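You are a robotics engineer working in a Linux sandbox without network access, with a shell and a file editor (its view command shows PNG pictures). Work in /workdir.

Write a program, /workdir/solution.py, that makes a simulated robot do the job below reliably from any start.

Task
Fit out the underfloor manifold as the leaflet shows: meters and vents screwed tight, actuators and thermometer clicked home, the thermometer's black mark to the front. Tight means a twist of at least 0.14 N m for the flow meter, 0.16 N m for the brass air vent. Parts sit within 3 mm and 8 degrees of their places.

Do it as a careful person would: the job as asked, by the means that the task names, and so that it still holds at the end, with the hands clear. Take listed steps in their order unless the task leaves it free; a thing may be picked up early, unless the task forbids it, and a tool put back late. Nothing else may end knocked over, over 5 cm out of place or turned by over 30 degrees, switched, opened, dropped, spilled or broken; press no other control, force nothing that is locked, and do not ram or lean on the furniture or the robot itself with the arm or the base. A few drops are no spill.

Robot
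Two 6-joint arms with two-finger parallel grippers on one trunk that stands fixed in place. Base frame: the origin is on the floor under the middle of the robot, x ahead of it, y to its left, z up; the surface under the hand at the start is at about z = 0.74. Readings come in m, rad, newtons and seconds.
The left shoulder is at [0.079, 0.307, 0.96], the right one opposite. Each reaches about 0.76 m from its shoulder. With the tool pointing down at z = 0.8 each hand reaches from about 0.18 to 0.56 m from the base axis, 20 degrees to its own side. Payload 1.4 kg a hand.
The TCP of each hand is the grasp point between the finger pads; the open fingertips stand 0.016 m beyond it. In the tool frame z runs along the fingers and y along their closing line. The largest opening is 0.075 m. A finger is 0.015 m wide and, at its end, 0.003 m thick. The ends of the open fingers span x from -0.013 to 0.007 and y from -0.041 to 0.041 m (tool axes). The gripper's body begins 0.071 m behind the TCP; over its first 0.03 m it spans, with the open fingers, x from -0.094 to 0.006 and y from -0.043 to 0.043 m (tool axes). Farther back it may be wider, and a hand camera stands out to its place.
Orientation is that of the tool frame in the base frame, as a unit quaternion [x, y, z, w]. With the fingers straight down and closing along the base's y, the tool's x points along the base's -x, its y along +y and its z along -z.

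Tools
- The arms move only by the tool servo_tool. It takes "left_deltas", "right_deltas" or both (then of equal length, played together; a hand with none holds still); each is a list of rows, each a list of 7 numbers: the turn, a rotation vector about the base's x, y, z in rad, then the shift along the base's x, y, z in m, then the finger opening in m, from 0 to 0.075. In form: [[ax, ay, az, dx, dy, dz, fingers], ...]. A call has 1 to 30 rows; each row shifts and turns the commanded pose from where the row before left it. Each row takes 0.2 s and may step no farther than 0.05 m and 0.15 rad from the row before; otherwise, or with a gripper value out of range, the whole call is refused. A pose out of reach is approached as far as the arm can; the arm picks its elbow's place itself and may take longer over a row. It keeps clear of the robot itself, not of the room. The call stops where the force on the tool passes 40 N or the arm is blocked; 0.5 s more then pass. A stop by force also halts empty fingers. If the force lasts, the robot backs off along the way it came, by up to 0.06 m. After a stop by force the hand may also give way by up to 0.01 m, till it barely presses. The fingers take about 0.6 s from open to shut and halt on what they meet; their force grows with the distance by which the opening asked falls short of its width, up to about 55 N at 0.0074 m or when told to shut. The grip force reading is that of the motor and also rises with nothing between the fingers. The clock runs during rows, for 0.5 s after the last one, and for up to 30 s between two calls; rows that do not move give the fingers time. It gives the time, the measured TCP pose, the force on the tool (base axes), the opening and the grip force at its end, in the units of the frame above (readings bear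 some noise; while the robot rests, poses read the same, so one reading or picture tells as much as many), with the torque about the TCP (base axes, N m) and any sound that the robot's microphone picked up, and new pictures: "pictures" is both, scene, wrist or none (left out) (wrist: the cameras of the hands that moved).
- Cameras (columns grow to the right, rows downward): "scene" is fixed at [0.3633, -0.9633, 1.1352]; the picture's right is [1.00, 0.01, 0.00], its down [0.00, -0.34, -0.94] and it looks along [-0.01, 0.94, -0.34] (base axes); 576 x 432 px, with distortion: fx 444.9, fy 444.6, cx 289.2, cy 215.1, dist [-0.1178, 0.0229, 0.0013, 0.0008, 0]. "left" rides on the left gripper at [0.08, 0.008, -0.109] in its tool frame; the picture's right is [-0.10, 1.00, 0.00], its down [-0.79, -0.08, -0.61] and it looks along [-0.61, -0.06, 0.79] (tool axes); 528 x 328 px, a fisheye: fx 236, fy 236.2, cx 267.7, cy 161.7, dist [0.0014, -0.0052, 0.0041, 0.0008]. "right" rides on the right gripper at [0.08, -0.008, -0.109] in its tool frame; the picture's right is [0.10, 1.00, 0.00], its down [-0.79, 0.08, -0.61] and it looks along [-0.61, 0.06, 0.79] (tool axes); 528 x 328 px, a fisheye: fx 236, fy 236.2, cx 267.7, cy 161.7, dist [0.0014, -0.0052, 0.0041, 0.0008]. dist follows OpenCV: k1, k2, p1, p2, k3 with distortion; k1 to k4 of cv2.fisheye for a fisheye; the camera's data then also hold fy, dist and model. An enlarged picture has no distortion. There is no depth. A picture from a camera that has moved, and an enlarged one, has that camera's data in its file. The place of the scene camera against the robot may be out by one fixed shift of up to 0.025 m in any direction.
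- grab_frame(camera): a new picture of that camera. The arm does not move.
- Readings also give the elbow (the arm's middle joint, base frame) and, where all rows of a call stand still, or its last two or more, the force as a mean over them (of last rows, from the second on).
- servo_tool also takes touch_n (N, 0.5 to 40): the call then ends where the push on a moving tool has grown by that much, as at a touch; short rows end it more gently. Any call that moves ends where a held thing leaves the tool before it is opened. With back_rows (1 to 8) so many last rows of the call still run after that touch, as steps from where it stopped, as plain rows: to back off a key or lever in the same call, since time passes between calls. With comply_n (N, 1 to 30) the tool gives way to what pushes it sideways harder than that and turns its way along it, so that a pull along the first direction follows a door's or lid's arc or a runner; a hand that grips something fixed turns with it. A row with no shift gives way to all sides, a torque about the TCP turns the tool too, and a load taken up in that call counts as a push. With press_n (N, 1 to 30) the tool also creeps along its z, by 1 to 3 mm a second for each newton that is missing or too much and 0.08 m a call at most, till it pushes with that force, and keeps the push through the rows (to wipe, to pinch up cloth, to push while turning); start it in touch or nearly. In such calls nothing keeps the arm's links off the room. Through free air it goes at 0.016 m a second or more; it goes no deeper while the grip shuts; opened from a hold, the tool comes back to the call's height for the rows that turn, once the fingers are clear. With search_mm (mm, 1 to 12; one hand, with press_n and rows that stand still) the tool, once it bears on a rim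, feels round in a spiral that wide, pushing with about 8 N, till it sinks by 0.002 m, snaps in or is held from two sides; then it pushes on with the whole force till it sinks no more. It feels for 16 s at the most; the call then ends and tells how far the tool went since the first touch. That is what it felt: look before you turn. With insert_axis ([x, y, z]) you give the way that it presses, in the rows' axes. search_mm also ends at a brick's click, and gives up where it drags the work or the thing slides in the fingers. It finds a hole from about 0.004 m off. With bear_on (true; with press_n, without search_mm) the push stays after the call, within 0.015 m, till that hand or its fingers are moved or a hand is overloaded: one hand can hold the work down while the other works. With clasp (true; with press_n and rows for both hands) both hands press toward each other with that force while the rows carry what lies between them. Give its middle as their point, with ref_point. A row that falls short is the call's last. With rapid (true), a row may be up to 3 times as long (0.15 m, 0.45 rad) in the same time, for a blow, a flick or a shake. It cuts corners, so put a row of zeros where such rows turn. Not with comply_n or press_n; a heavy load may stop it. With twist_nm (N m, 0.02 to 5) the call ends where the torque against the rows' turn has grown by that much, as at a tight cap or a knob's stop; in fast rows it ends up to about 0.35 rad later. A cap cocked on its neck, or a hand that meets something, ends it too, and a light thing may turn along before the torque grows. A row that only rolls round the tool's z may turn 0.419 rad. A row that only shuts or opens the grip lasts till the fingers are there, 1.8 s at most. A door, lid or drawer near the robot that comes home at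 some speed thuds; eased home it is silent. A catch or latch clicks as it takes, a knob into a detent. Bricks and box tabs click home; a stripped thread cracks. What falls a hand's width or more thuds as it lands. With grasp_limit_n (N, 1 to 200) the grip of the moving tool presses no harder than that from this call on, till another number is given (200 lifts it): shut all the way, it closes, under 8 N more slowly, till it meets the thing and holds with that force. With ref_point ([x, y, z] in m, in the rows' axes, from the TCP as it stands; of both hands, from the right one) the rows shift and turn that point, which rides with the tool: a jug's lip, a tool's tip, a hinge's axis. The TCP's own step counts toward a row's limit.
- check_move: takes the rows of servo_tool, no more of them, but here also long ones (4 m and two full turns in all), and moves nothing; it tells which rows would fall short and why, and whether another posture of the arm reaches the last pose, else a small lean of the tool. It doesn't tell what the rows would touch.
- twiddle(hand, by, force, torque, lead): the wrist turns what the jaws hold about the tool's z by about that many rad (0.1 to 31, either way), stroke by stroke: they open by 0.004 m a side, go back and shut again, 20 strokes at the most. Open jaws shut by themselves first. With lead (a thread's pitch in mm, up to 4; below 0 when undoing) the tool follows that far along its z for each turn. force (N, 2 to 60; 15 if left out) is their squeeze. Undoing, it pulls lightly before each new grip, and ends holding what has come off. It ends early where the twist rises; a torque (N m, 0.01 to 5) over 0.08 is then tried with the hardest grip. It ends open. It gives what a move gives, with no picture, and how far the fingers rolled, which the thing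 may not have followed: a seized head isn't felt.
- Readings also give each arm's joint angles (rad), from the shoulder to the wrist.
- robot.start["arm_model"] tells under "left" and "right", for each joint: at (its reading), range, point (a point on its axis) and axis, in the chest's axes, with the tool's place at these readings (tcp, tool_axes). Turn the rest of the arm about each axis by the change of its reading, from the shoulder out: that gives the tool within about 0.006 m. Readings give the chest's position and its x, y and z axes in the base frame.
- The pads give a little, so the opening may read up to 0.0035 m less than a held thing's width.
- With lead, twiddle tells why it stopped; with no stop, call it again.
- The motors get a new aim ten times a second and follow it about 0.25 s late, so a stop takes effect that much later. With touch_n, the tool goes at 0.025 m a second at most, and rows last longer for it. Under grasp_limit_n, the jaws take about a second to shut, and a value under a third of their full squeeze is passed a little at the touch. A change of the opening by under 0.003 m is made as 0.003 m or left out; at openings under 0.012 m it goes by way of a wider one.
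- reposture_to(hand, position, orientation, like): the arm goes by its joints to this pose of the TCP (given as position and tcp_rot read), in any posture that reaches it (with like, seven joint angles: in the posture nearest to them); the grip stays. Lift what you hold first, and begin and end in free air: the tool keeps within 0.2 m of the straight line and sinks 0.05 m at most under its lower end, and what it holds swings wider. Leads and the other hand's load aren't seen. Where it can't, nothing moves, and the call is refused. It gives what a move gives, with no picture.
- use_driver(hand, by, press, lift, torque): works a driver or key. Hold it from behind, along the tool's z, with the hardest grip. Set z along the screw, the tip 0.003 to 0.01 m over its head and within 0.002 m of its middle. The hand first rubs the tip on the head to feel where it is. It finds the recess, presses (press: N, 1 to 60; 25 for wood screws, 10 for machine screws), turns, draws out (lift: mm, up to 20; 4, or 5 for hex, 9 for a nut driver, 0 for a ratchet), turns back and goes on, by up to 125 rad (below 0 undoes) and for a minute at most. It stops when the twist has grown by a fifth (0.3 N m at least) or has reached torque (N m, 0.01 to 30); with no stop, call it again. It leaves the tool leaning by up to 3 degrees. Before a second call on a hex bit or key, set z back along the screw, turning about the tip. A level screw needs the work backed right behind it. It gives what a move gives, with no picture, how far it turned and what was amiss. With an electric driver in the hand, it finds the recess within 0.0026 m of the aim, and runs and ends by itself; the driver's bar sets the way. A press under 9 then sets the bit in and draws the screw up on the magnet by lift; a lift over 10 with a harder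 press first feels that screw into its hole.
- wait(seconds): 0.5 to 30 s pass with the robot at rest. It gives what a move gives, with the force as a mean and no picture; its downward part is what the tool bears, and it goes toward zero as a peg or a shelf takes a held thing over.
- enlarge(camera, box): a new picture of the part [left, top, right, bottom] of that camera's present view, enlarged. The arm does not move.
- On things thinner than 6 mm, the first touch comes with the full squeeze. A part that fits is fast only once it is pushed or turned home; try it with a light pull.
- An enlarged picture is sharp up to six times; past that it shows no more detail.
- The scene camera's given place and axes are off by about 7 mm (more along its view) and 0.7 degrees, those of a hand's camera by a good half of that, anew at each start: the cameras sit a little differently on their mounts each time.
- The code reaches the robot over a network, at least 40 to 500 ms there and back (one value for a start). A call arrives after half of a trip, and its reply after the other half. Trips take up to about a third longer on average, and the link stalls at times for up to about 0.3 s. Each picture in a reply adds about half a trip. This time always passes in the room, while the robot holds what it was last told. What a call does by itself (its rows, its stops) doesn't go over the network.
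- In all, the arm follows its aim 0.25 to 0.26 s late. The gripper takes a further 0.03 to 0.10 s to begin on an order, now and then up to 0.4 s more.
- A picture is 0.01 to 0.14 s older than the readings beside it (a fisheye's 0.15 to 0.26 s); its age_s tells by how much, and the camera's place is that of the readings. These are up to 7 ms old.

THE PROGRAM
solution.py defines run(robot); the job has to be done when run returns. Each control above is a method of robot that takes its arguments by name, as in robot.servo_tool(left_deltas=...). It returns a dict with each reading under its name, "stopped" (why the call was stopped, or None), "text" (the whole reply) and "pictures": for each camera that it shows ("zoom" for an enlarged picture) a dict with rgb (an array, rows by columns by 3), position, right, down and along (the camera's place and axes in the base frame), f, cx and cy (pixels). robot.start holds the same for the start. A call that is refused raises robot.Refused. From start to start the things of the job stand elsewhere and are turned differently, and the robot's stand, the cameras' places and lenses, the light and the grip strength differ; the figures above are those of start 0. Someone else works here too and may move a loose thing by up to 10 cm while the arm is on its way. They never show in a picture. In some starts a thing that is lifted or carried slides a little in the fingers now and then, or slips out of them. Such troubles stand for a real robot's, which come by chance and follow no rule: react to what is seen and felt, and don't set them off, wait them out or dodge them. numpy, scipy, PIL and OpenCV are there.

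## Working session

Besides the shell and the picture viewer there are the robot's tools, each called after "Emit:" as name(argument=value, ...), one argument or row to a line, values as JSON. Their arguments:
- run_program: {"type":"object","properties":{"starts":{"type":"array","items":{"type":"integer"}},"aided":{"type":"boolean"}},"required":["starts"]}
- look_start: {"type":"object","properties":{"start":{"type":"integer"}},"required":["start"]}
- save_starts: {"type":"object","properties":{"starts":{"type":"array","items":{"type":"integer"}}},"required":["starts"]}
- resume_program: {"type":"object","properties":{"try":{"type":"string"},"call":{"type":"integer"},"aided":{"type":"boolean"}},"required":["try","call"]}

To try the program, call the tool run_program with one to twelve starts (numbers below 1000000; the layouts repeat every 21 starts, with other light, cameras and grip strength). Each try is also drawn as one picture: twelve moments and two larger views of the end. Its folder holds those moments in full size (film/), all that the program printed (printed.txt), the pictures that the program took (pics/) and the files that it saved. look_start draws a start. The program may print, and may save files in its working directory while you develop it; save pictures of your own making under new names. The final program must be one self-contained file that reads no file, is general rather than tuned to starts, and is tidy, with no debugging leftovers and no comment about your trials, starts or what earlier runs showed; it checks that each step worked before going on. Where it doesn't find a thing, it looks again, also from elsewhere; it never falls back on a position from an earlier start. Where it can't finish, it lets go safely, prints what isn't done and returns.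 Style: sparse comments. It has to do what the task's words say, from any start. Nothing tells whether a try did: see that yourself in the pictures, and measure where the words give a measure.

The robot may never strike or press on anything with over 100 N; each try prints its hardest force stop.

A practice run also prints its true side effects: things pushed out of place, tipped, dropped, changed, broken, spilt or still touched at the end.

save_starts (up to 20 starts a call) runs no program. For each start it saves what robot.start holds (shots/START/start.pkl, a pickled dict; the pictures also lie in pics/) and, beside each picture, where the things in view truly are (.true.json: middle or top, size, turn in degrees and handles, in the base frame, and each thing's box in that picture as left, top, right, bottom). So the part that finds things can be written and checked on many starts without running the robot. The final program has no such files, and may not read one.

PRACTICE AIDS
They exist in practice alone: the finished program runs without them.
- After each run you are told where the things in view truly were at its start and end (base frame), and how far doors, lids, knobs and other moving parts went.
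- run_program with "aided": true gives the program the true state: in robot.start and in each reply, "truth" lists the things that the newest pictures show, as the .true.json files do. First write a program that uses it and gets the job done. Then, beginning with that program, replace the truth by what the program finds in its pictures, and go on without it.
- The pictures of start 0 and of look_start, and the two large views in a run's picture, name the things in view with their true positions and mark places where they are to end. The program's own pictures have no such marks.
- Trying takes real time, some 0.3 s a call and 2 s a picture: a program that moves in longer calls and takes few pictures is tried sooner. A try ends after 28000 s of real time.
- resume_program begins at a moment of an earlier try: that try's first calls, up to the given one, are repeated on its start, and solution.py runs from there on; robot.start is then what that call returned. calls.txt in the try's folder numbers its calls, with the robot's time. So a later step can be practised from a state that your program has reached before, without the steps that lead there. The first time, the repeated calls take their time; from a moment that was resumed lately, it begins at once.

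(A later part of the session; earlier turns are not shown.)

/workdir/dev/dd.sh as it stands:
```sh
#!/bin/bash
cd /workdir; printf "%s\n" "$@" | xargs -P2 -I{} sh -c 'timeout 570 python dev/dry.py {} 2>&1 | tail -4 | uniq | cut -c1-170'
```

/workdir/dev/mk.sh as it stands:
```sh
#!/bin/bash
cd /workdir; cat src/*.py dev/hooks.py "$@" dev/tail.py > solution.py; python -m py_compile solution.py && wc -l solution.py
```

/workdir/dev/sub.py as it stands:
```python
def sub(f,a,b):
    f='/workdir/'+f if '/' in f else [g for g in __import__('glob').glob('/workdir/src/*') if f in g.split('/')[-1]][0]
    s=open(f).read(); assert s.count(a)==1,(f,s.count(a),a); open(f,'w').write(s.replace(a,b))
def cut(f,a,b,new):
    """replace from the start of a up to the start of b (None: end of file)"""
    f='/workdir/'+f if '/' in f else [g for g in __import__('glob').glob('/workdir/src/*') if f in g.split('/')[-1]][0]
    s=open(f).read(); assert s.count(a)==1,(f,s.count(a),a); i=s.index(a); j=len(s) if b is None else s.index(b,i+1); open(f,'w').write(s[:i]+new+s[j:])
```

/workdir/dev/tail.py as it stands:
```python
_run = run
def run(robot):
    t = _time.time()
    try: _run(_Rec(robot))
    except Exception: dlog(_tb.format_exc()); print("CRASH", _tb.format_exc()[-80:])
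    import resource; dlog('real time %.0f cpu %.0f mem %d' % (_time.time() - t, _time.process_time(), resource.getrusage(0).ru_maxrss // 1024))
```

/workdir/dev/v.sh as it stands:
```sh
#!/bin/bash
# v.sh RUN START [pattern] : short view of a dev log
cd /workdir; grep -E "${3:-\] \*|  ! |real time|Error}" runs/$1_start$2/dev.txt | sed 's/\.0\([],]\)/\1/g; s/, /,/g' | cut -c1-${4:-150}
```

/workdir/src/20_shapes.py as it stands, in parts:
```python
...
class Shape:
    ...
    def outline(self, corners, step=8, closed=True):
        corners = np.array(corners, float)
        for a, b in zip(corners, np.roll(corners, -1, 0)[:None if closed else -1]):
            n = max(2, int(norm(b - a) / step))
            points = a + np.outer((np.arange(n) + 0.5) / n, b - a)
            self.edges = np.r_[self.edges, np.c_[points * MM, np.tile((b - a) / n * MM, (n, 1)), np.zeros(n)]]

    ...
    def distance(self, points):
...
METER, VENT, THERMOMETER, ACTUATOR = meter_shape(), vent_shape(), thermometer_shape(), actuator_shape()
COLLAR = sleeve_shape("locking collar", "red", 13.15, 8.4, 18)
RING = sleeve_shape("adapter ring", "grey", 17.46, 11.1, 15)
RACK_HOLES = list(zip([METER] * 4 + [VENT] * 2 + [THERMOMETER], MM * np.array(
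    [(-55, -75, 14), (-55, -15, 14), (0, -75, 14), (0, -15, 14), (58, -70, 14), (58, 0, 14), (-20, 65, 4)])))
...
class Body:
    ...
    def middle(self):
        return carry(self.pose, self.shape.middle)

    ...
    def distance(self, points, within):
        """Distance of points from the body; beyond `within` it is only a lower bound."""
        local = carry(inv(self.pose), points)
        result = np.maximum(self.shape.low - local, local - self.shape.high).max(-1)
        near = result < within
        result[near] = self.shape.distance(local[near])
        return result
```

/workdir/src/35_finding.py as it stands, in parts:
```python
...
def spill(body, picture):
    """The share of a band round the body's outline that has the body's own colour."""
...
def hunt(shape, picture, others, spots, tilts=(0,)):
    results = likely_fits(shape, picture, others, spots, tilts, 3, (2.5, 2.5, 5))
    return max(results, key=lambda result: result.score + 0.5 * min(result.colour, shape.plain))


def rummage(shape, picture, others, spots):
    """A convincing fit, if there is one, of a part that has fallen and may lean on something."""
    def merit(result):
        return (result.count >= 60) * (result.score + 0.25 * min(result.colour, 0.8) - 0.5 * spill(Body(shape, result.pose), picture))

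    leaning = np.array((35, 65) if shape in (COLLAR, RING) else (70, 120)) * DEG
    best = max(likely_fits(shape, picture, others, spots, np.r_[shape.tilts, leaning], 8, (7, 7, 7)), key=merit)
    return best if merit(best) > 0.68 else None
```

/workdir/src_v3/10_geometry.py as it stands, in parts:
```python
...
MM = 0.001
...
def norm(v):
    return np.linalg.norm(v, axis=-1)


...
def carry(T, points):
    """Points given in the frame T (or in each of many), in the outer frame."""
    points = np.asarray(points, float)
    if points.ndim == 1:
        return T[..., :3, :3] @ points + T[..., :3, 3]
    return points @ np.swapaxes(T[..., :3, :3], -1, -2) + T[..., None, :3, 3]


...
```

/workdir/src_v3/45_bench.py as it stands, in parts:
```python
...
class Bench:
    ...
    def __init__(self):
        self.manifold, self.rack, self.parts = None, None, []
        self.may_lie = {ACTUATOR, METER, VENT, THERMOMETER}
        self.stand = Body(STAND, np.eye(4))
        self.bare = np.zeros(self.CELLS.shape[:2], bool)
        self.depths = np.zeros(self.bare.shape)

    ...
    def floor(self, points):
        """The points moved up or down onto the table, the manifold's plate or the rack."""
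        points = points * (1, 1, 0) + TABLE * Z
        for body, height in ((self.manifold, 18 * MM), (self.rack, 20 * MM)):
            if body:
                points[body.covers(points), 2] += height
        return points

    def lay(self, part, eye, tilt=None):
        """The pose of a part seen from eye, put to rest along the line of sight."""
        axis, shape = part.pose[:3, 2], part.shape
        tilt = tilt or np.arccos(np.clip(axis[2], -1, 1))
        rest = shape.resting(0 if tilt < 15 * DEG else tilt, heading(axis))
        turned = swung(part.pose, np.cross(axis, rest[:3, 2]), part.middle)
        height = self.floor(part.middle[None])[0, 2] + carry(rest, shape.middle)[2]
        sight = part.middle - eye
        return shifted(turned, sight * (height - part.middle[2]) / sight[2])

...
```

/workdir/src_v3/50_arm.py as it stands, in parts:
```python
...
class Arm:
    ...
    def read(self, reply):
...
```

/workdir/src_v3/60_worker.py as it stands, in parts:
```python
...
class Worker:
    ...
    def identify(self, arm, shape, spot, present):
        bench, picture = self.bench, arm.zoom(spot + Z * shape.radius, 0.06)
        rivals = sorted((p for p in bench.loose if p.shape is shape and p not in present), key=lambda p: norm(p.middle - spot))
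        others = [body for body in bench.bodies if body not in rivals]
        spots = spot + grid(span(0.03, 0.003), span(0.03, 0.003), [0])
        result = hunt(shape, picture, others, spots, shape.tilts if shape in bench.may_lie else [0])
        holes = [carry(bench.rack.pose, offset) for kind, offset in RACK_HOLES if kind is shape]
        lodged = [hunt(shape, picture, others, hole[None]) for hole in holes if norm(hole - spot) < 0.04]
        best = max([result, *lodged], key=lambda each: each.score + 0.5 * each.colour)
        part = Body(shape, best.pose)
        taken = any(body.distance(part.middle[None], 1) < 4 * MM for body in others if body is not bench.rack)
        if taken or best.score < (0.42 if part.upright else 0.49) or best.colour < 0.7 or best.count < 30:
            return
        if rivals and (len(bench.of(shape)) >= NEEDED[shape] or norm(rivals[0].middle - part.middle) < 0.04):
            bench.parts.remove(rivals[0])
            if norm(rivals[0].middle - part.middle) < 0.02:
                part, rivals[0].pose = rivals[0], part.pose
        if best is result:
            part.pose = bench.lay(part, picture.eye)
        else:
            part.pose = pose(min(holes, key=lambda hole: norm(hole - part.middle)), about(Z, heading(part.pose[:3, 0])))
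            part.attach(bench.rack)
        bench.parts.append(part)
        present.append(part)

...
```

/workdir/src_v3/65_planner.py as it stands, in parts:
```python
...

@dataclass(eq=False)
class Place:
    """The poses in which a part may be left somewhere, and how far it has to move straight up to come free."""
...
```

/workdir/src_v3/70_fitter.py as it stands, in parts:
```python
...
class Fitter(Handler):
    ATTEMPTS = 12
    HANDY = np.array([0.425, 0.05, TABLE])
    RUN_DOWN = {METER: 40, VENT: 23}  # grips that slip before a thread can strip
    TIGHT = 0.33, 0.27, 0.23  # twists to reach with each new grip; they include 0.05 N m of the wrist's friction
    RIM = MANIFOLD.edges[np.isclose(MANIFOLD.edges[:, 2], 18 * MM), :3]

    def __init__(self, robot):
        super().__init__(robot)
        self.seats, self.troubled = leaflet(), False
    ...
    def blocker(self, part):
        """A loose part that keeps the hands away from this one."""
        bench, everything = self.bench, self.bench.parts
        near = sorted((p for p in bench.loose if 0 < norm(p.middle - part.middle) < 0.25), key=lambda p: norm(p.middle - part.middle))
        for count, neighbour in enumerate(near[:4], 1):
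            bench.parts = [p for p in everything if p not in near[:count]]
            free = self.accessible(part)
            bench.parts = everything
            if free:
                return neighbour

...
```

```bash
cd /workdir && sed -n 1,215p src/20_shapes.py
```

```text
# ---------------------------------------------------------------- shapes (measures in mm)

class Shape:
    """Solids for hiding and collision, edges for fitting, and coloured surface points.

    tilts are the angles of its axis at which it can rest, holds and makeshifts the heights at which it can be gripped,
    and plain is the share of its colours that matches however it is spun.
    """

    def __init__(self, name, tint=None, tilts=(0,), holds=(), makeshifts=(), plain=1):
        self.name, self.tint, self.plain, self.tilts = name, tint, plain, np.array(tilts) * DEG
        self.holds, self.makeshifts = np.array(holds) * MM, np.array(makeshifts) * MM
        self.cylinders, self.boxes, self.barrels = np.zeros((0, 5)), np.zeros((0, 6)), np.zeros((0, 4))
        self.edges, self.skin, self.tints = np.zeros((0, 7)), np.zeros((0, 3)), np.zeros(0, str)
        self.middle, self.size = np.zeros(3), 0

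    def ring(self, r, z, x=0, y=0, stripe=False, count=None):
        count = count or max(24, int(3 * r))
        a = np.arange(count) * 2 * np.pi / count
        out, along = np.c_[np.cos(a), np.sin(a), 0 * a], np.c_[-np.sin(a), np.cos(a), 0 * a]
        self.edges = np.r_[self.edges, np.c_[(r * out + (x, y, z)) * MM, along * r * a[1] * MM, 0 * a + stripe]]

    def outline(self, corners, step=8, closed=True):
        corners = np.array(corners, float)
        for a, b in zip(corners, np.roll(corners, -1, 0)[:None if closed else -1]):
            n = max(2, int(norm(b - a) / step))
            points = a + np.outer((np.arange(n) + 0.5) / n, b - a)
            self.edges = np.r_[self.edges, np.c_[points * MM, np.tile((b - a) / n * MM, (n, 1)), np.zeros(n)]]

    def rectangle(self, x0, x1, y0, y1, z, step=8):
        self.outline([(x0, y0, z), (x1, y0, z), (x1, y1, z), (x0, y1, z)], step)

    def paint(self, tint, points):
        self.skin, self.tints = np.r_[self.skin, np.array(points) * MM], np.r_[self.tints, [tint] * len(points)]

    def paint_round(self, tint, r, z, x=0, y=0, count=12):
        a = np.arange(count) * 2 * np.pi / count
        self.paint(tint, np.c_[x + r * np.cos(a), y + r * np.sin(a), z + 0 * a])

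    def cylinder(self, r, z0, z1, x=0, y=0, sides=0):
        self.cylinders = np.r_[self.cylinders, [np.array([x, y, z0, z1, r]) * MM]]
        for z in np.linspace(z0 + 1.2, z1 - 1.2, sides):
            self.barrels = np.r_[self.barrels, [np.array([x, y, z, r]) * MM]]

    def box(self, x0, x1, y0, y1, z0, z1):
        self.boxes = np.r_[self.boxes, [np.array([x0, y0, z0, x1, y1, z1]) * MM]]

    def laden(self, load):
        """A copy that takes in other shapes at their offsets."""
        s = copy.copy(self)
        for other, (x, y, z) in load:
            s.cylinders = np.r_[s.cylinders, other.cylinders + (x, y, z, z, 0)]
            s.barrels = np.r_[s.barrels, other.barrels + (x, y, z, 0)]
            s.edges = np.r_[s.edges, other.edges + (x, y, z, 0, 0, 0, 0)]
            s.skin, s.tints = np.r_[s.skin, other.skin[::3] + (x, y, z)], np.r_[s.tints, other.tints[::3]]
        return s.finish()

    def finish(self):
        c = self.cylinders
        self.low = np.r_[self.boxes[:, :3], np.c_[c[:, :2] - c[:, 4:], c[:, 2]]].min(0)
        self.high = np.r_[self.boxes[:, 3:], np.c_[c[:, :2] + c[:, 4:], c[:, 3]]].max(0)
        self.middle, self.size = (self.low + self.high) / 2, norm(self.high - self.low) / 2
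        self.radius, self.height = self.high[0], self.high[2]
        return self

    def resting(self, tilt, yaw):
        """Its pose on a floor at z = 0, its middle over the origin."""
        R, c = about(Z, yaw) @ about(Y, tilt), self.cylinders
        lowest = (c[:, 2:4] * np.cos(tilt) - c[:, 4:] * np.sin(tilt)).min() if tilt else 0
        return pose((*-(R @ self.middle)[:2], -lowest), R)

    def edges_from(self, eye):
        """Rows of point, tangent step and stripe flag, with the outlines of round sides as seen from eye."""
        b, rows = self.barrels, [self.edges]
        to_eye = eye[:2] - b[:, :2]
        for side in (1, -1):
            a = heading(to_eye) + side * np.arccos(np.minimum(1, b[:, 3] / norm(to_eye)))
            points = b[:, :3] + b[:, 3:] * np.c_[np.cos(a), np.sin(a), 0 * a]
            rows.append(np.c_[points, np.tile([0, 0, 2 * MM, 0], (len(b), 1))])
        return np.vstack(rows)

    def hides(self, points, eye, grow):
        o, d = points[:, None], (eye - points)[:, None] + 1e-12
        a, b = (self.boxes[:, :3] - grow - o) / d, (self.boxes[:, 3:] + grow - o) / d
        hidden = (np.maximum(np.minimum(a, b).max(2), 0) < np.minimum(np.maximum(a, b).min(2), 1)).any(1)
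        c = self.cylinders
        off = o[..., :2] - c[:, :2]
        square, mixed = (d[..., :2] ** 2).sum(2), (off * d[..., :2]).sum(2)
        root = np.sqrt(np.maximum(mixed ** 2 - square * ((off ** 2).sum(2) - (c[:, 4] + grow) ** 2), 0))
        a, b = (c[:, 2] - grow - o[..., 2]) / d[..., 2], (c[:, 3] + grow - o[..., 2]) / d[..., 2]
        enter = np.maximum(np.maximum((-mixed - root) / square, np.minimum(a, b)), 0)
        leave = np.minimum(np.minimum((-mixed + root) / square, np.maximum(a, b)), 1)
        return hidden | (enter < leave).any(1)

    def distance(self, points):
        best = np.full(len(points), np.inf)
        for b in self.boxes:
            over = np.maximum(b[:3] - points, points - b[3:])
            best = np.minimum(best, norm(np.maximum(over, 0)) + np.minimum(over.max(1), 0))
        for x, y, z0, z1, r in self.cylinders:
            out, over = np.hypot(points[:, 0] - x, points[:, 1] - y) - r, np.maximum(z0 - points[:, 2], points[:, 2] - z1)
            best = np.minimum(best, np.hypot(np.maximum(out, 0), np.maximum(over, 0)) + np.minimum(np.maximum(out, over), 0))
        return best


LOOPS = (-82.5, -27.5, 27.5, 82.5)


def manifold_shape():
    s = Shape("manifold", "brown")

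    def port(x, y, foot, top, r, bore):
        for radius, z in ((r - 0.2, top), (bore, top), (r - 0.35, foot + 0.5)):
            s.ring(radius, z, x, y, count=24)
        s.cylinder(r - 0.35, foot, top, x, y, sides=3)
        s.paint_round("brass", r - 2, top, x, y, 3)

    for x in LOOPS:
        port(x, 48, 100, 110, 12, 6.5)
        s.ring(10.4, 103.2, x, -48, count=24)
        s.cylinder(10.35, 84.5, 103.2, x, -48, sides=5)
        s.cylinder(16, 75, 84.5, x, -48)
        s.cylinder(1.5, 103, 106.5, x, -48)
        s.paint_round("brass", 6, 104, x, -48, 4)
        s.paint("white", [(x - 27.5, 48, 100), (x + 29, -48, 75)])
    port(-138, 48, 100, 120, 8, 3.4)
    s.box(-210, 210, -95, 95, 0, 17.9)
    s.rectangle(-210, 210, -95, 95, 18)
    s.rectangle(-85.2, 85.2, -89.9, -75.8, 18)
    s.paint("white", [(x, -83, 18) for x in (-80, 20, 80)] + [(x, -48, 75) for x in (-150, -130, -110)])
    s.paint("brown", grid((-190, -160, 150, 170, 195), (-82, 0, 82), [18]))
    for x in (-115, 115):
        s.rectangle(x - 12, x + 12, -88, 88, 20.6)
    for y, top, tint in ((48, 100, "red"), (-48, 75, "blue")):
        port(146.1, y, top, top + 10, 14, 8.1)
        s.box(-203, 178, y - 17, y + 17, top - 34, top)
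        s.box(-188, -178, y - 23, y + 23, top, top + 20)
        s.paint(tint, [(-182.5, y + dy, top + 20) for dy in (-12, 0, 12)])
        for x in (-115, 115):
            s.box(x - 11, x + 11, y - 19, y + 19, 20, top - 30)
        for x in LOOPS:
            s.cylinder(10, top - 52, top - 30, x, y)
    return s.finish()


def rack_shape():
    s = Shape("rack", "pine")
    s.box(-85, 85, -105, 105, 0, 20)
    s.rectangle(-85, 85, -105, 105, 20)
    s.paint("pine", grid((-72, -28, 30, 74), (-94, -45, 28, 94), [20]))
    return s.finish()


def meter_shape():
    s = Shape("flow meter", "brass", (0, 95), (20,), (13, 38, 50, 59))
    s.cylinder(6, 0, 8, sides=2)
    s.cylinder(11.73, 8, 23, sides=6)
    s.cylinder(7, 23, 62, sides=14)
    s.cylinder(4.2, 62, 66)
    for r, z in ((11.73, 8), (11.73, 23), (10.73, 24), (7, 24), (4.5, 66)):
        s.ring(r, z)
    for k in range(5):
        s.ring(7.18, 32.35 + 7 * k, stripe=True)
    s.paint_round("brass", 12, 15)
    s.paint_round("brass", 9.5, 24)
    s.paint_round("white", 7.2, 43)
    s.paint_round("white", 7.2, 58)
    return s.finish()


def vent_shape():
    s = Shape("air vent", "brass", (0, 90), (39,), (23, 31, 45, 58))
    s.cylinder(7.5, 0, 8, sides=2)
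    s.cylinder(10.5, 8, 18)
    s.cylinder(14.94, 18, 47.5, sides=12)
    s.cylinder(13, 47, 50.7)
    s.cylinder(5, 51, 59, sides=4)
    s.cylinder(4, 59, 60)
    for r, z in ((6, 0), (14.94, 18), (13.42, 50.95), (5, 50.95), (5, 59), (4.2, 60)):
        s.ring(r, z)
    for z in (22, 32, 42):
        s.paint_round("brass", 15, z)
    s.paint_round("grey", 2, 60, count=4)
    return s.finish()


def thermometer_shape():
    s = Shape("thermometer", "pale", (180, 50, 90), (29, 23), plain=2 / 3)
    s.cylinder(3, 0, 20, sides=6)
    s.cylinder(19.94, 20, 32.1, sides=5)
    s.cylinder(18.5, 32, 33)
    for r, z in ((3, 0), (19.94, 20), (19.94, 32.1), (18.88, 33)):
        s.ring(r, z)
    s.rectangle(-5, 5, -12.78, -8.5, 33.25, step=1)
    for r in (13.57, 16.6):
        s.outline([(r * np.cos(a), r * np.sin(a), 33.25) for a in np.linspace(-25, 205, 24) * DEG], closed=False)
    s.paint_round("pale", 6, 33)
    s.paint_round("pale", 13, 20, count=18)
    s.paint("red", [(15 * np.cos(a), 15 * np.sin(a), 33) for a in np.array([-10, 30, 70]) * DEG])
    s.paint("blue", [(-15 * np.cos(a), 15 * np.sin(a), 33) for a in np.array([-10, 30, 70]) * DEG])
    return s.finish()


def sleeve_shape(name, tint, r, bore, height):
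    s = Shape(name, tint, (0, 90), (10.5, 13))
    s.cylinder(r, 0, height, sides=6)
    for z in (0.1, height - 0.1):
        s.ring(r, z)
        s.ring(bore, z)
    for radius, z in (((r + bore) / 2, 0), (r, height / 2), ((r + bore) / 2, height)):
        s.paint_round(tint, radius, z)
    return s.finish()
```

```bash
cd /workdir && grep -n -B1 -A10 "^class Fit" src/30_vision.py; grep -rn "may_lie" dev/*.py | cut -c1-120; cat dev/sub.py
cat > /tmp/e.py <<'E'
exec(open('/workdir/dev/sub.py').read())
sub('45_','        self.may_lie = {ACTUATOR, METER, VENT, THERMOMETER}\n','        self.upset = set()  # kinds of which a part has fallen, been laid down or gone missing\n')
sub('45_','''        height = self.floor(part.middle[None])[0, 2] + carry(rest, shape.middle)[2]
''','''        outline = carry(turned, shape.edges[:, :3])
        foot = outline[outline[:, 2] < outline[:, 2].min() + 4 * MM].mean(0)
        height = self.floor(foot[None])[0, 2] + carry(rest, shape.middle)[2]
''')
sub('35_','''def rummage(''','''def plausible(shape, picture, result):
    body = Body(shape, result.pose)
    return (result.score > (0.42 if body.upright else 0.49) and result.colour >= 0.7 and result.count >= 30
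            and not (shape in (THERMOMETER, RING) and spill(body, picture) > 0.3))


def rummage(''')
cut('60_','        result = hunt(shape, picture, others, spots, shape.tilts if','        if rivals and (len','''        free = hunt(shape, picture, others, spots, [0] if shape in {COLLAR, RING} - bench.upset else shape.tilts)
        holes = [carry(bench.rack.pose, offset) for kind, offset in RACK_HOLES if kind is shape]
        lodged = [hunt(shape, picture, others, hole[None]) for hole in holes if norm(hole - spot) < 0.04]
        best = max([free, *lodged], key=lambda each: each.score + 0.5 * each.colour)
        best = best if plausible(shape, picture, best) else None
        if shape in bench.upset and best not in lodged:
            best = rummage(shape, picture, others, spots) or best
        part = best and Body(shape, best.pose)
        if not part or any(body.distance(part.middle[None], 1) < 4 * MM for body in others if body is not bench.rack):
            return
''')
sub('60_','        if best is result:\n','        if best not in lodged:\n')
import glob
f=glob.glob('/workdir/src/70_*')[0];s=open(f).read().replace('may_lie','upset').replace('ATTEMPTS = 12','ATTEMPTS = 16');open(f,'w').write(s)
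E
python /tmp/e.py; grep -n -A28 "def identify" src/60_worker.py
```

```text
152-@dataclass
153:class Fit:
154-    pose: np.ndarray
155-    score: float = 0.0
156-    count: int = 0
157-    information: np.ndarray = None
158-    pull: np.ndarray = None
159-    surprise: float = 0.0
160-    colour: float = 0.0
161-
162-
163-def edge_terms(body, picture, others, width):
def sub(f,a,b):
    f='/workdir/'+f if '/' in f else [g for g in __import__('glob').glob('/workdir/src/*') if f in g.split('/')[-1]][0]
    s=open(f).read(); assert s.count(a)==1,(f,s.count(a),a); open(f,'w').write(s.replace(a,b))
def cut(f,a,b,new):
    """replace from the start of a up to the start of b (None: end of file)"""
    f='/workdir/'+f if '/' in f else [g for g in __import__('glob').glob('/workdir/src/*') if f in g.split('/')[-1]][0]
    s=open(f).read(); assert s.count(a)==1,(f,s.count(a),a); i=s.index(a); j=len(s) if b is None else s.index(b,i+1); open(f,'w').write(s[:i]+new+s[j:])
160:    def identify(self, arm, shape, spot, present):
161-        bench, picture = self.bench, arm.zoom(spot + Z * shape.radius, 0.06)
162-        rivals = sorted((p for p in bench.loose if p.shape is shape and p not in present), key=lambda p: norm(p.middle - spot))
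163-        others = [body for body in bench.bodies if body not in rivals]
164-        spots = spot + grid(span(0.03, 0.003), span(0.03, 0.003), [0])
165-        free = hunt(shape, picture, others, spots, [0] if shape in {COLLAR, RING} - bench.upset else shape.tilts)
166-        holes = [carry(bench.rack.pose, offset) for kind, offset in RACK_HOLES if kind is shape]
167-        lodged = [hunt(shape, picture, others, hole[None]) for hole in holes if norm(hole - spot) < 0.04]
168-        best = max([free, *lodged], key=lambda each: each.score + 0.5 * each.colour)
169-        best = best if plausible(shape, picture, best) else None
170-        if shape in bench.upset and best not in lodged:
171-            best = rummage(shape, picture, others, spots) or best
172-        part = best and Body(shape, best.pose)
173-        if not part or any(body.distance(part.middle[None], 1) < 4 * MM for body in others if body is not bench.rack):
174-            return
175-        if rivals and (len(bench.of(shape)) >= NEEDED[shape] or norm(rivals[0].middle - part.middle) < 0.04):
176-            bench.parts.remove(rivals[0])
177-            if norm(rivals[0].middle - part.middle) < 0.02:
178-                part, rivals[0].pose = rivals[0], part.pose
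179-        if best not in lodged:
180-            part.pose = bench.lay(part, picture.eye)
181-        else:
182-            part.pose = pose(min(holes, key=lambda hole: norm(hole - part.middle)), about(Z, heading(part.pose[:3, 0])))
183-            part.attach(bench.rack)
184-        bench.parts.append(part)
185-        present.append(part)
186-
187-    def missing(self, shapes=NEEDED):
188-        return [shape for shape in shapes if sum(part.mishaps < 3 for part in self.bench.of(shape)) < NEEDED[shape]]
```

```bash
cd /workdir && cat > /tmp/e.py <<'E'
exec(open('/workdir/dev/sub.py').read())
sub('30_','@dataclass\nclass Fit:','@dataclass(eq=False)\nclass Fit:')
sub('70_','''        near = sorted((p for p in bench.loose if 0 < norm(p.middle - part.middle) < 0.25), key=lambda p: norm(p.middle - part.middle))
''','''        near = [p for p in everything if p.holder in (None, bench.rack) and 0 < norm(p.middle - part.middle) < 0.25]
        near.sort(key=lambda p: norm(p.middle - part.middle) + 0.1 * bool(p.holder))
''')
sub('70_','"""A loose part that keeps','"""Another part that keeps')
E
python /tmp/e.py; dev/dd.sh 1 4 9 14
```

```text
4 done 19 sim 1824 calls 1243 cpu 74 {'put_down': 4, 'TROUBLE': 0, 'LIMIT': 0}
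1 done 19 sim 1887 calls 1298 cpu 92 {'put_down': 7, 'TROUBLE': 0, 'LIMIT': 0}
14 done 19 sim 1841 calls 1265 cpu 63 {'put_down': 4, 'TROUBLE': 0, 'LIMIT': 0}
9 done 19 sim 1964 calls 1366 cpu 81 {'put_down': 8, 'TROUBLE': 0, 'LIMIT': 0}
```

```bash
cd /workdir && cp -r src src_v4 && dev/mk.sh dev/trace.py dev/e7.py && ls runs | tail -8 && cat dev/dr.py && df -h /workdir | tail -1
```

```text
2465 solution.py
022_start40
022_start41
022_start55
022_start56
023_start10
023_start2
023_start6
023_start8
import sys,re,json,numpy as np
for s in sys.argv[2:]:
    print('==',s);cur=[];n=0
    for l in open('/workdir/runs/%s_start%s/dev.txt'%(sys.argv[1],s)):
        m=re.match(r'\[(\d+)\] \* (DROP|TRUTH|FAILED|TROUBLE|DONE|shove|rake) (.*)',l)
        if not m: continue
        c,k,t=m.groups();t=t.replace('.0','').replace(', ',',')
        for w in ('the ','flow meter','locking collar','adapter ring','air vent','actuator','thermometer','there is '): t=t.replace(w,'') if k=='TROUBLE' else t
        n+=k=='DROP'
        if k in('DONE','FAILED'):
            if k=='FAILED' or sum(x[1]=='TROUBLE' for x in cur)>2:
                out=[]
                for x in cur:
                    if out and out[-1][1:3]==list(x[1:]): out[-1][3]+=1
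                    else: out.append([*x,1])
                print(k,t[:16],'<-','; '.join('%s %s%s%s'%(c,'' if k=='TROUBLE' else k+' ',t.strip()[:75],' x%d'%n if n>1 else '') for c,k,t,n in out))
            cur=[]
        elif 'slipped' not in t: cur.append((c,k,t))
    print('drops',n)
/dev/vda        252G   15G   67G  18% /
```

Emit:
run_program(
  starts=[3,7,12,16],
  aided=true,
)

```text
start 3: the program ran to its end; ended at 3677 s after 2660 calls; force stops 0; side effects: ufh collar1 on the floor; picture: runs/024_start3/film.png
truly, at the start (base frame, m): underfloor manifold middle [0.494, 0.077, 0.8], turned -94.0 degrees; red locking collar middle [0.262, 0.199, 0.749], turned 17.0 degrees; red locking collar middle [0.289, -0.091, 0.749], turned -67.0 degrees; red locking collar middle [0.316, 0.072, 0.749], turned -144.0 degrees; red locking collar middle [0.336, 0.21, 0.749], turned 166.0 degrees; grey adapter ring middle [0.312, -0.39, 0.747], turned 171.0 degrees; grey adapter ring middle [0.327, -0.032, 0.747], turned -102.0 degrees; grey adapter ring middle [0.464, -0.312, 0.747], turned -46.0 degrees; grey adapter ring middle [0.568, -0.387, 0.747], turned -91.0 degrees; flow meter middle [0.27, 0.465, 0.787], turned -55.0 degrees; flow meter middle [0.32, 0.5, 0.787], turned -55.0 degrees; flow meter middle [0.302, 0.42, 0.787], turned -55.0 degrees; flow meter middle [0.351, 0.455, 0.787], turned -55.0 degrees; brass air vent middle [0.339, 0.376, 0.784], turned -55.0 degrees; brass air vent middle [0.397, 0.416, 0.784], turned -55.0 degrees; dial thermometer middle [0.405, 0.517, 0.761], turned -55.0 degrees
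truly, at the end (base frame, m): underfloor manifold middle [0.439, 0.056, 0.8], turned -96.0 degrees; red locking collar middle [0.494, 0.133, 0.875], turned 42.0 degrees; red locking collar middle [0.088, -0.633, 0.025], turned 108.0 degrees; red locking collar middle [0.489, 0.079, 0.875], turned -150.0 degrees; red locking collar middle [0.484, 0.024, 0.875], turned 14.0 degrees; grey adapter ring middle [0.388, 0.032, 0.83], turned -78.0 degrees; grey adapter ring middle [0.382, -0.022, 0.83], turned 146.0 degrees; grey adapter ring middle [0.398, 0.142, 0.83], turned 10.0 degrees; grey adapter ring middle [0.393, 0.088, 0.83], turned -59.0 degrees; flow meter middle [0.494, 0.133, 0.875], turned -85.0 degrees; flow meter middle [0.478, -0.031, 0.875], turned 156.0 degrees; flow meter middle [0.484, 0.024, 0.875], turned -10.0 degrees; flow meter middle [0.489, 0.079, 0.875], turned -146.0 degrees; brass air vent middle [0.377, -0.085, 0.847], turned -126.0 degrees; brass air vent middle [0.472, -0.094, 0.872], turned 83.0 degrees; dial thermometer middle [0.5, 0.189, 0.859], turned -98.0 degrees
failed [9]

start 7: the program ran to its end; ended at 4998 s after 3696 calls; force stops 0; side effects: ufh head1 was dropped, not set down; ufh vent1 was dropped, not set down; ufh meter1 was dropped, not set down; ufh meter3 was dropped, not set down; picture: runs/024_start7/film.png
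truly, at the start (base frame, m): underfloor manifold middle [0.562, 0.028, 0.8], turned -90.0 degrees; red locking collar middle [0.384, 0.217, 0.749], turned 53.0 degrees; red locking collar middle [0.713, 0.058, 0.749], turned 179.0 degrees; red locking collar middle [0.325, -0.166, 0.749], turned 3.0 degrees; red locking collar middle [0.339, 0.088, 0.749], turned -142.0 degrees; grey adapter ring middle [0.463, -0.401, 0.747], turned -27.0 degrees; grey adapter ring middle [0.552, -0.384, 0.747], turned 35.0 degrees; grey adapter ring middle [0.373, -0.065, 0.747], turned -131.0 degrees; grey adapter ring middle [0.443, -0.324, 0.747], turned 98.0 degrees; flow meter middle [0.433, 0.401, 0.787], turned -61.0 degrees; flow meter middle [0.485, 0.43, 0.787], turned -61.0 degrees; flow meter middle [0.46, 0.353, 0.787], turned -61.0 degrees; flow meter middle [0.512, 0.382, 0.787], turned -61.0 degrees; brass air vent middle [0.493, 0.305, 0.784], turned -61.0 degrees; brass air vent middle [0.554, 0.339, 0.784], turned -61.0 degrees; dial thermometer middle [0.572, 0.439, 0.761], turned -61.0 degrees
truly, at the end (base frame, m): underfloor manifold middle [0.44, 0.007, 0.8], turned -99.0 degrees; red locking collar middle [0.5, 0.081, 0.875], turned 28.0 degrees; red locking collar middle [0.491, 0.025, 0.875], turned -165.0 degrees; red locking collar middle [0.489, -0.51, 0.749], turned -42.0 degrees; red locking collar middle [0.482, -0.029, 0.875], turned -162.0 degrees; grey adapter ring middle [0.437, -0.044, 0.765], turned -27.0 degrees; grey adapter ring middle [0.405, 0.095, 0.83], turned 100.0 degrees; grey adapter ring middle [0.396, 0.041, 0.83], turned 8.0 degrees; grey adapter ring middle [0.387, -0.012, 0.83], turned 95.0 degrees; flow meter middle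 [0.5, 0.08, 0.875], turned -129.0 degrees; flow meter middle [0.753, 0.058, 0.751], turned 106.0 degrees; flow meter middle [0.491, 0.026, 0.875], turned -124.0 degrees; flow meter middle [0.482, -0.028, 0.875], turned -112.0 degrees; brass air vent middle [0.368, -0.129, 0.847], turned -114.0 degrees; brass air vent middle [0.463, -0.145, 0.872], turned -25.0 degrees; dial thermometer middle [0.388, 0.525, 0.752], turned -39.0 degrees
failed [3, 9, 10, 14, 18]

start 12: the program ran to its end; ended at 5115 s after 2928 calls; force stops 0; side effects: ufh meter1 on the floor; ufh vent1 was dropped, not set down; ufh meter3 was dropped, not set down; ufh head3 was dropped, not set down; ufh meter1 was dropped, not set down; ufh head0 was dropped, not set down; picture: runs/024_start12/film.png
truly, at the start (base frame, m): underfloor manifold middle [0.537, 0.111, 0.8], turned -84.0 degrees; red locking collar middle [0.327, 0.255, 0.749], turned -33.0 degrees; red locking collar middle [0.346, 0.08, 0.749], turned 72.0 degrees; red locking collar middle [0.353, -0.271, 0.749], turned 92.0 degrees; red locking collar middle [0.281, 0.032, 0.749], turned -111.0 degrees; grey adapter ring middle [0.601, -0.268, 0.747], turned 153.0 degrees; grey adapter ring middle [0.461, -0.335, 0.747], turned -179.0 degrees; grey adapter ring middle [0.376, 0.191, 0.747], turned 91.0 degrees; grey adapter ring middle [0.349, -0.039, 0.747], turned 165.0 degrees; flow meter middle [0.411, 0.495, 0.787], turned -65.0 degrees; flow meter middle [0.465, 0.52, 0.787], turned -65.0 degrees; flow meter middle [0.434, 0.445, 0.787], turned -65.0 degrees; flow meter middle [0.489, 0.47, 0.787], turned -65.0 degrees; brass air vent middle [0.464, 0.394, 0.784], turned -65.0 degrees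; brass air vent middle [0.527, 0.424, 0.784], turned -65.0 degrees; dial thermometer middle [0.553, 0.522, 0.761], turned -65.0 degrees
truly, at the end (base frame, m): underfloor manifold middle [0.389, 0.064, 0.8], turned -87.0 degrees; red locking collar middle [0.435, 0.095, 0.875], turned -19.0 degrees; red locking collar middle [0.477, -0.449, 0.749], turned -5.0 degrees; red locking collar middle [0.437, 0.039, 0.875], turned 82.0 degrees; red locking collar middle [0.432, 0.15, 0.875], turned -64.0 degrees; grey adapter ring middle [0.339, 0.088, 0.83], turned -151.0 degrees; grey adapter ring middle [0.345, -0.021, 0.83], turned -61.0 degrees; grey adapter ring middle [0.336, 0.145, 0.83], turned 94.0 degrees; grey adapter ring middle [0.343, 0.034, 0.83], turned -77.0 degrees; flow meter middle [0.433, 0.149, 0.875], turned -116.0 degrees; flow meter middle [0.435, 0.095, 0.875], turned -120.0 degrees; flow meter middle [0.438, 0.04, 0.875], turned 102.0 degrees; brass air vent middle [0.349, -0.084, 0.847], turned -134.0 degrees; brass air vent middle [0.389, -0.022, 0.773], turned 178.0 degrees; dial thermometer middle [0.43, 0.205, 0.859], turned -87.0 degrees; white actuator middle [0.34, 0.089, 0.864], turned -32.0 degrees
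failed [3, 5, 9]

start 16: the program ran to its end; ended at 5766 s after 3654 calls; force stops 0; side effects: ufh head3 on the floor; ufh collar3 is still touched; ufh head3 was dropped, not set down; ufh meter1 was dropped, not set down; ufh vent1 was dropped, not set down; ufh meter3 was dropped, not set down; picture: runs/024_start16/film.png
truly, at the start (base frame, m): underfloor manifold middle [0.505, 0.123, 0.8], turned -90.0 degrees; red locking collar middle [0.646, 0.177, 0.749], turned 24.0 degrees; red locking collar middle [0.648, 0.038, 0.749], turned -67.0 degrees; red locking collar middle [0.379, -0.188, 0.749], turned 124.0 degrees; red locking collar middle [0.299, -0.044, 0.749], turned 96.0 degrees; grey adapter ring middle [0.333, 0.228, 0.747], turned -49.0 degrees; grey adapter ring middle [0.628, -0.25, 0.747], turned 12.0 degrees; grey adapter ring middle [0.335, -0.32, 0.747], turned 19.0 degrees; grey adapter ring middle [0.359, -0.122, 0.747], turned 140.0 degrees; flow meter middle [0.321, 0.512, 0.787], turned -77.0 degrees; flow meter middle [0.379, 0.525, 0.787], turned -77.0 degrees; flow meter middle [0.333, 0.458, 0.787], turned -77.0 degrees; flow meter middle [0.391, 0.472, 0.787], turned -77.0 degrees; brass air vent middle [0.35, 0.403, 0.784], turned -77.0 degrees; brass air vent middle [0.418, 0.418, 0.784], turned -77.0 degrees; dial thermometer middle [0.465, 0.509, 0.761], turned -77.0 degrees
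truly, at the end (base frame, m): underfloor manifold middle [0.436, 0.067, 0.8], turned -88.0 degrees; red locking collar middle [0.484, 0.042, 0.875], turned 19.0 degrees; red locking collar middle [0.48, 0.152, 0.875], turned 39.0 degrees; red locking collar middle [0.482, 0.097, 0.875], turned 169.0 degrees; grey adapter ring middle [0.384, 0.149, 0.83], turned -108.0 degrees; grey adapter ring middle [0.388, 0.037, 0.83], turned 57.0 degrees; grey adapter ring middle [0.386, 0.093, 0.83], turned 66.0 degrees; grey adapter ring middle [0.39, -0.017, 0.83], turned -90.0 degrees; flow meter middle [0.481, 0.152, 0.875], turned -132.0 degrees; flow meter middle [0.485, 0.042, 0.875], turned -84.0 degrees; flow meter middle [0.483, 0.097, 0.875], turned -134.0 degrees; flow meter middle [0.413, 0.604, 0.751], turned 165.0 degrees; brass air vent middle [0.393, -0.08, 0.847], turned -143.0 degrees; brass air vent middle [0.489, -0.077, 0.872], turned -135.0 degrees; dial thermometer middle [0.417, 0.223, 0.774], turned 77.0 degrees; white actuator middle [0.385, 0.148, 0.864], turned -40.0 degrees
failed [3, 9, 10, 18]
```

```bash
cd /workdir && python dev/dr.py 024 3 7 12 16 | cut -c1-700; cat dev/w.sh dev/r.sh
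```

```text
== 3
FAILED 9 locking collar <- 1371 no  is to be found x7
drops 18
== 7
DONE flow meter [28,4 <- 627 no way to get at; 629 shove meter(L97 az-153)@[658,8,751] r [648,24,765] az 46 lean 47 room 16 [0,-90,0; 647 has moved; 650 rake meter(L97 az-111)@[674,-15,751] right [[707,1,754],[625,-37,754]] lean [47,; 667 has moved; 686 DROP flow meter row 11 of 36 at [583,-87,846]; 688 TRUTH [[750,56,751],[575,-84,773],[572,439,761]]
FAILED 3 flow meter <- 798 no way to get at x7
FAILED 10 thermometer <- 1729 DROP thermometer row 1 of 14 at [577,358,835]; 1731 TRUTH [[578,436,779]]; 1767 sits awkwardly in fingers; 1797 is not where it was; 1892 is askew in fingers x2; 2344 does not go in; 2377 is not where it was
FAILED 14 adapter ring <- 2698 no way to get at x7
drops 15
== 12
DONE flow meter [28,4 <- 455 is not where it was; 476 DROP flow meter row 9 of 13 at [320,390,782]; 478 TRUTH [[-137,552,23],[574,381,751],[553,522,761]]; 548 has slid in fingers; 591 has not stayed in its seat; 612 shove meter(L97 az108)@[554,-78,750] r [550,-125,769] az 5 lean 16 room 52 [0,120; 637 is hard to get at
FAILED 3 flow meter <- 887 no  is to be found x7
FAILED 5 air vent <- 1451 no way to get at x7
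drops 16
== 16
FAILED 3 flow meter <- 692 DROP flow meter row 4 of 12 at [509,329,833]; 694 TRUTH [[461,299,751],[465,509,761]]; 703 shove meter(L97 az-170)@[459,299,750] l [417,304,767] az -10 lean 32 room 76 [90,; 720 has moved; 723 shove meter(L96 az179)@[469,292,751] l [418,299,766] az 18 lean 19 room 78 [90,0,; 739 has moved; 742 shove meter(L97 az-174)@[508,290,750] l [457,296,765] az 7 lean 37 room 72 [30,0,; 760 is not where it was; 767 shove meter(L97 az-172)@[509,291,750] l [460,296,765] az 7 lean 37 room 73 [30,0,; 785 is not where it was; 792 shove meter(L97 az-172)@[509,290,750] l [460,296,765] az 7 lean 37 room 73 [30,0,; 810 is not where it was; 875 has moved
FAILED 10 thermometer <- 1438 DROP thermometer row 7 of 14 at [493,244,919]; 1440 TRUTH [[522,305,753]]; 1470 shove thermometer(L48 az-27)@[521,305,753] l [495,330,781] az 18 lean 19 room 91 ; 1475 is not where it was; 1661 does not sit right; 1677 has moved; 1691 no way to get at x3
FAILED 18 actuator <- 2743 no  is to be found x7
drops 17
#!/bin/bash
cd /workdir; dev/v.sh $1 $2 "${3:-\* (DROP|TRUTH|FAILED|TROUBLE)|real time|Error}" ${4:-110} | awk '{k=$0; sub(/^\[[0-9]+\] /,"",k); if(k==p){n++}else{if(n)print "   x" n+1; n=0; print}; p=k}' | grep -v "slipped out" | sed 's/ \* / /'
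#!/bin/bash
# r.sh RUN START FROM TO [exclude] 
cd /workdir; awk -F'[][]' -v a=$3 -v b=$4 '/^\[/ && $2>=a && $2<=b' runs/$1_start$2/dev.txt | grep -Ev "${5:-zzzz}" | sed 's/\.0\([],]\)/\1/g; s/, /,/g; s/  */ /g' | cut -c1-${6:-130}
```

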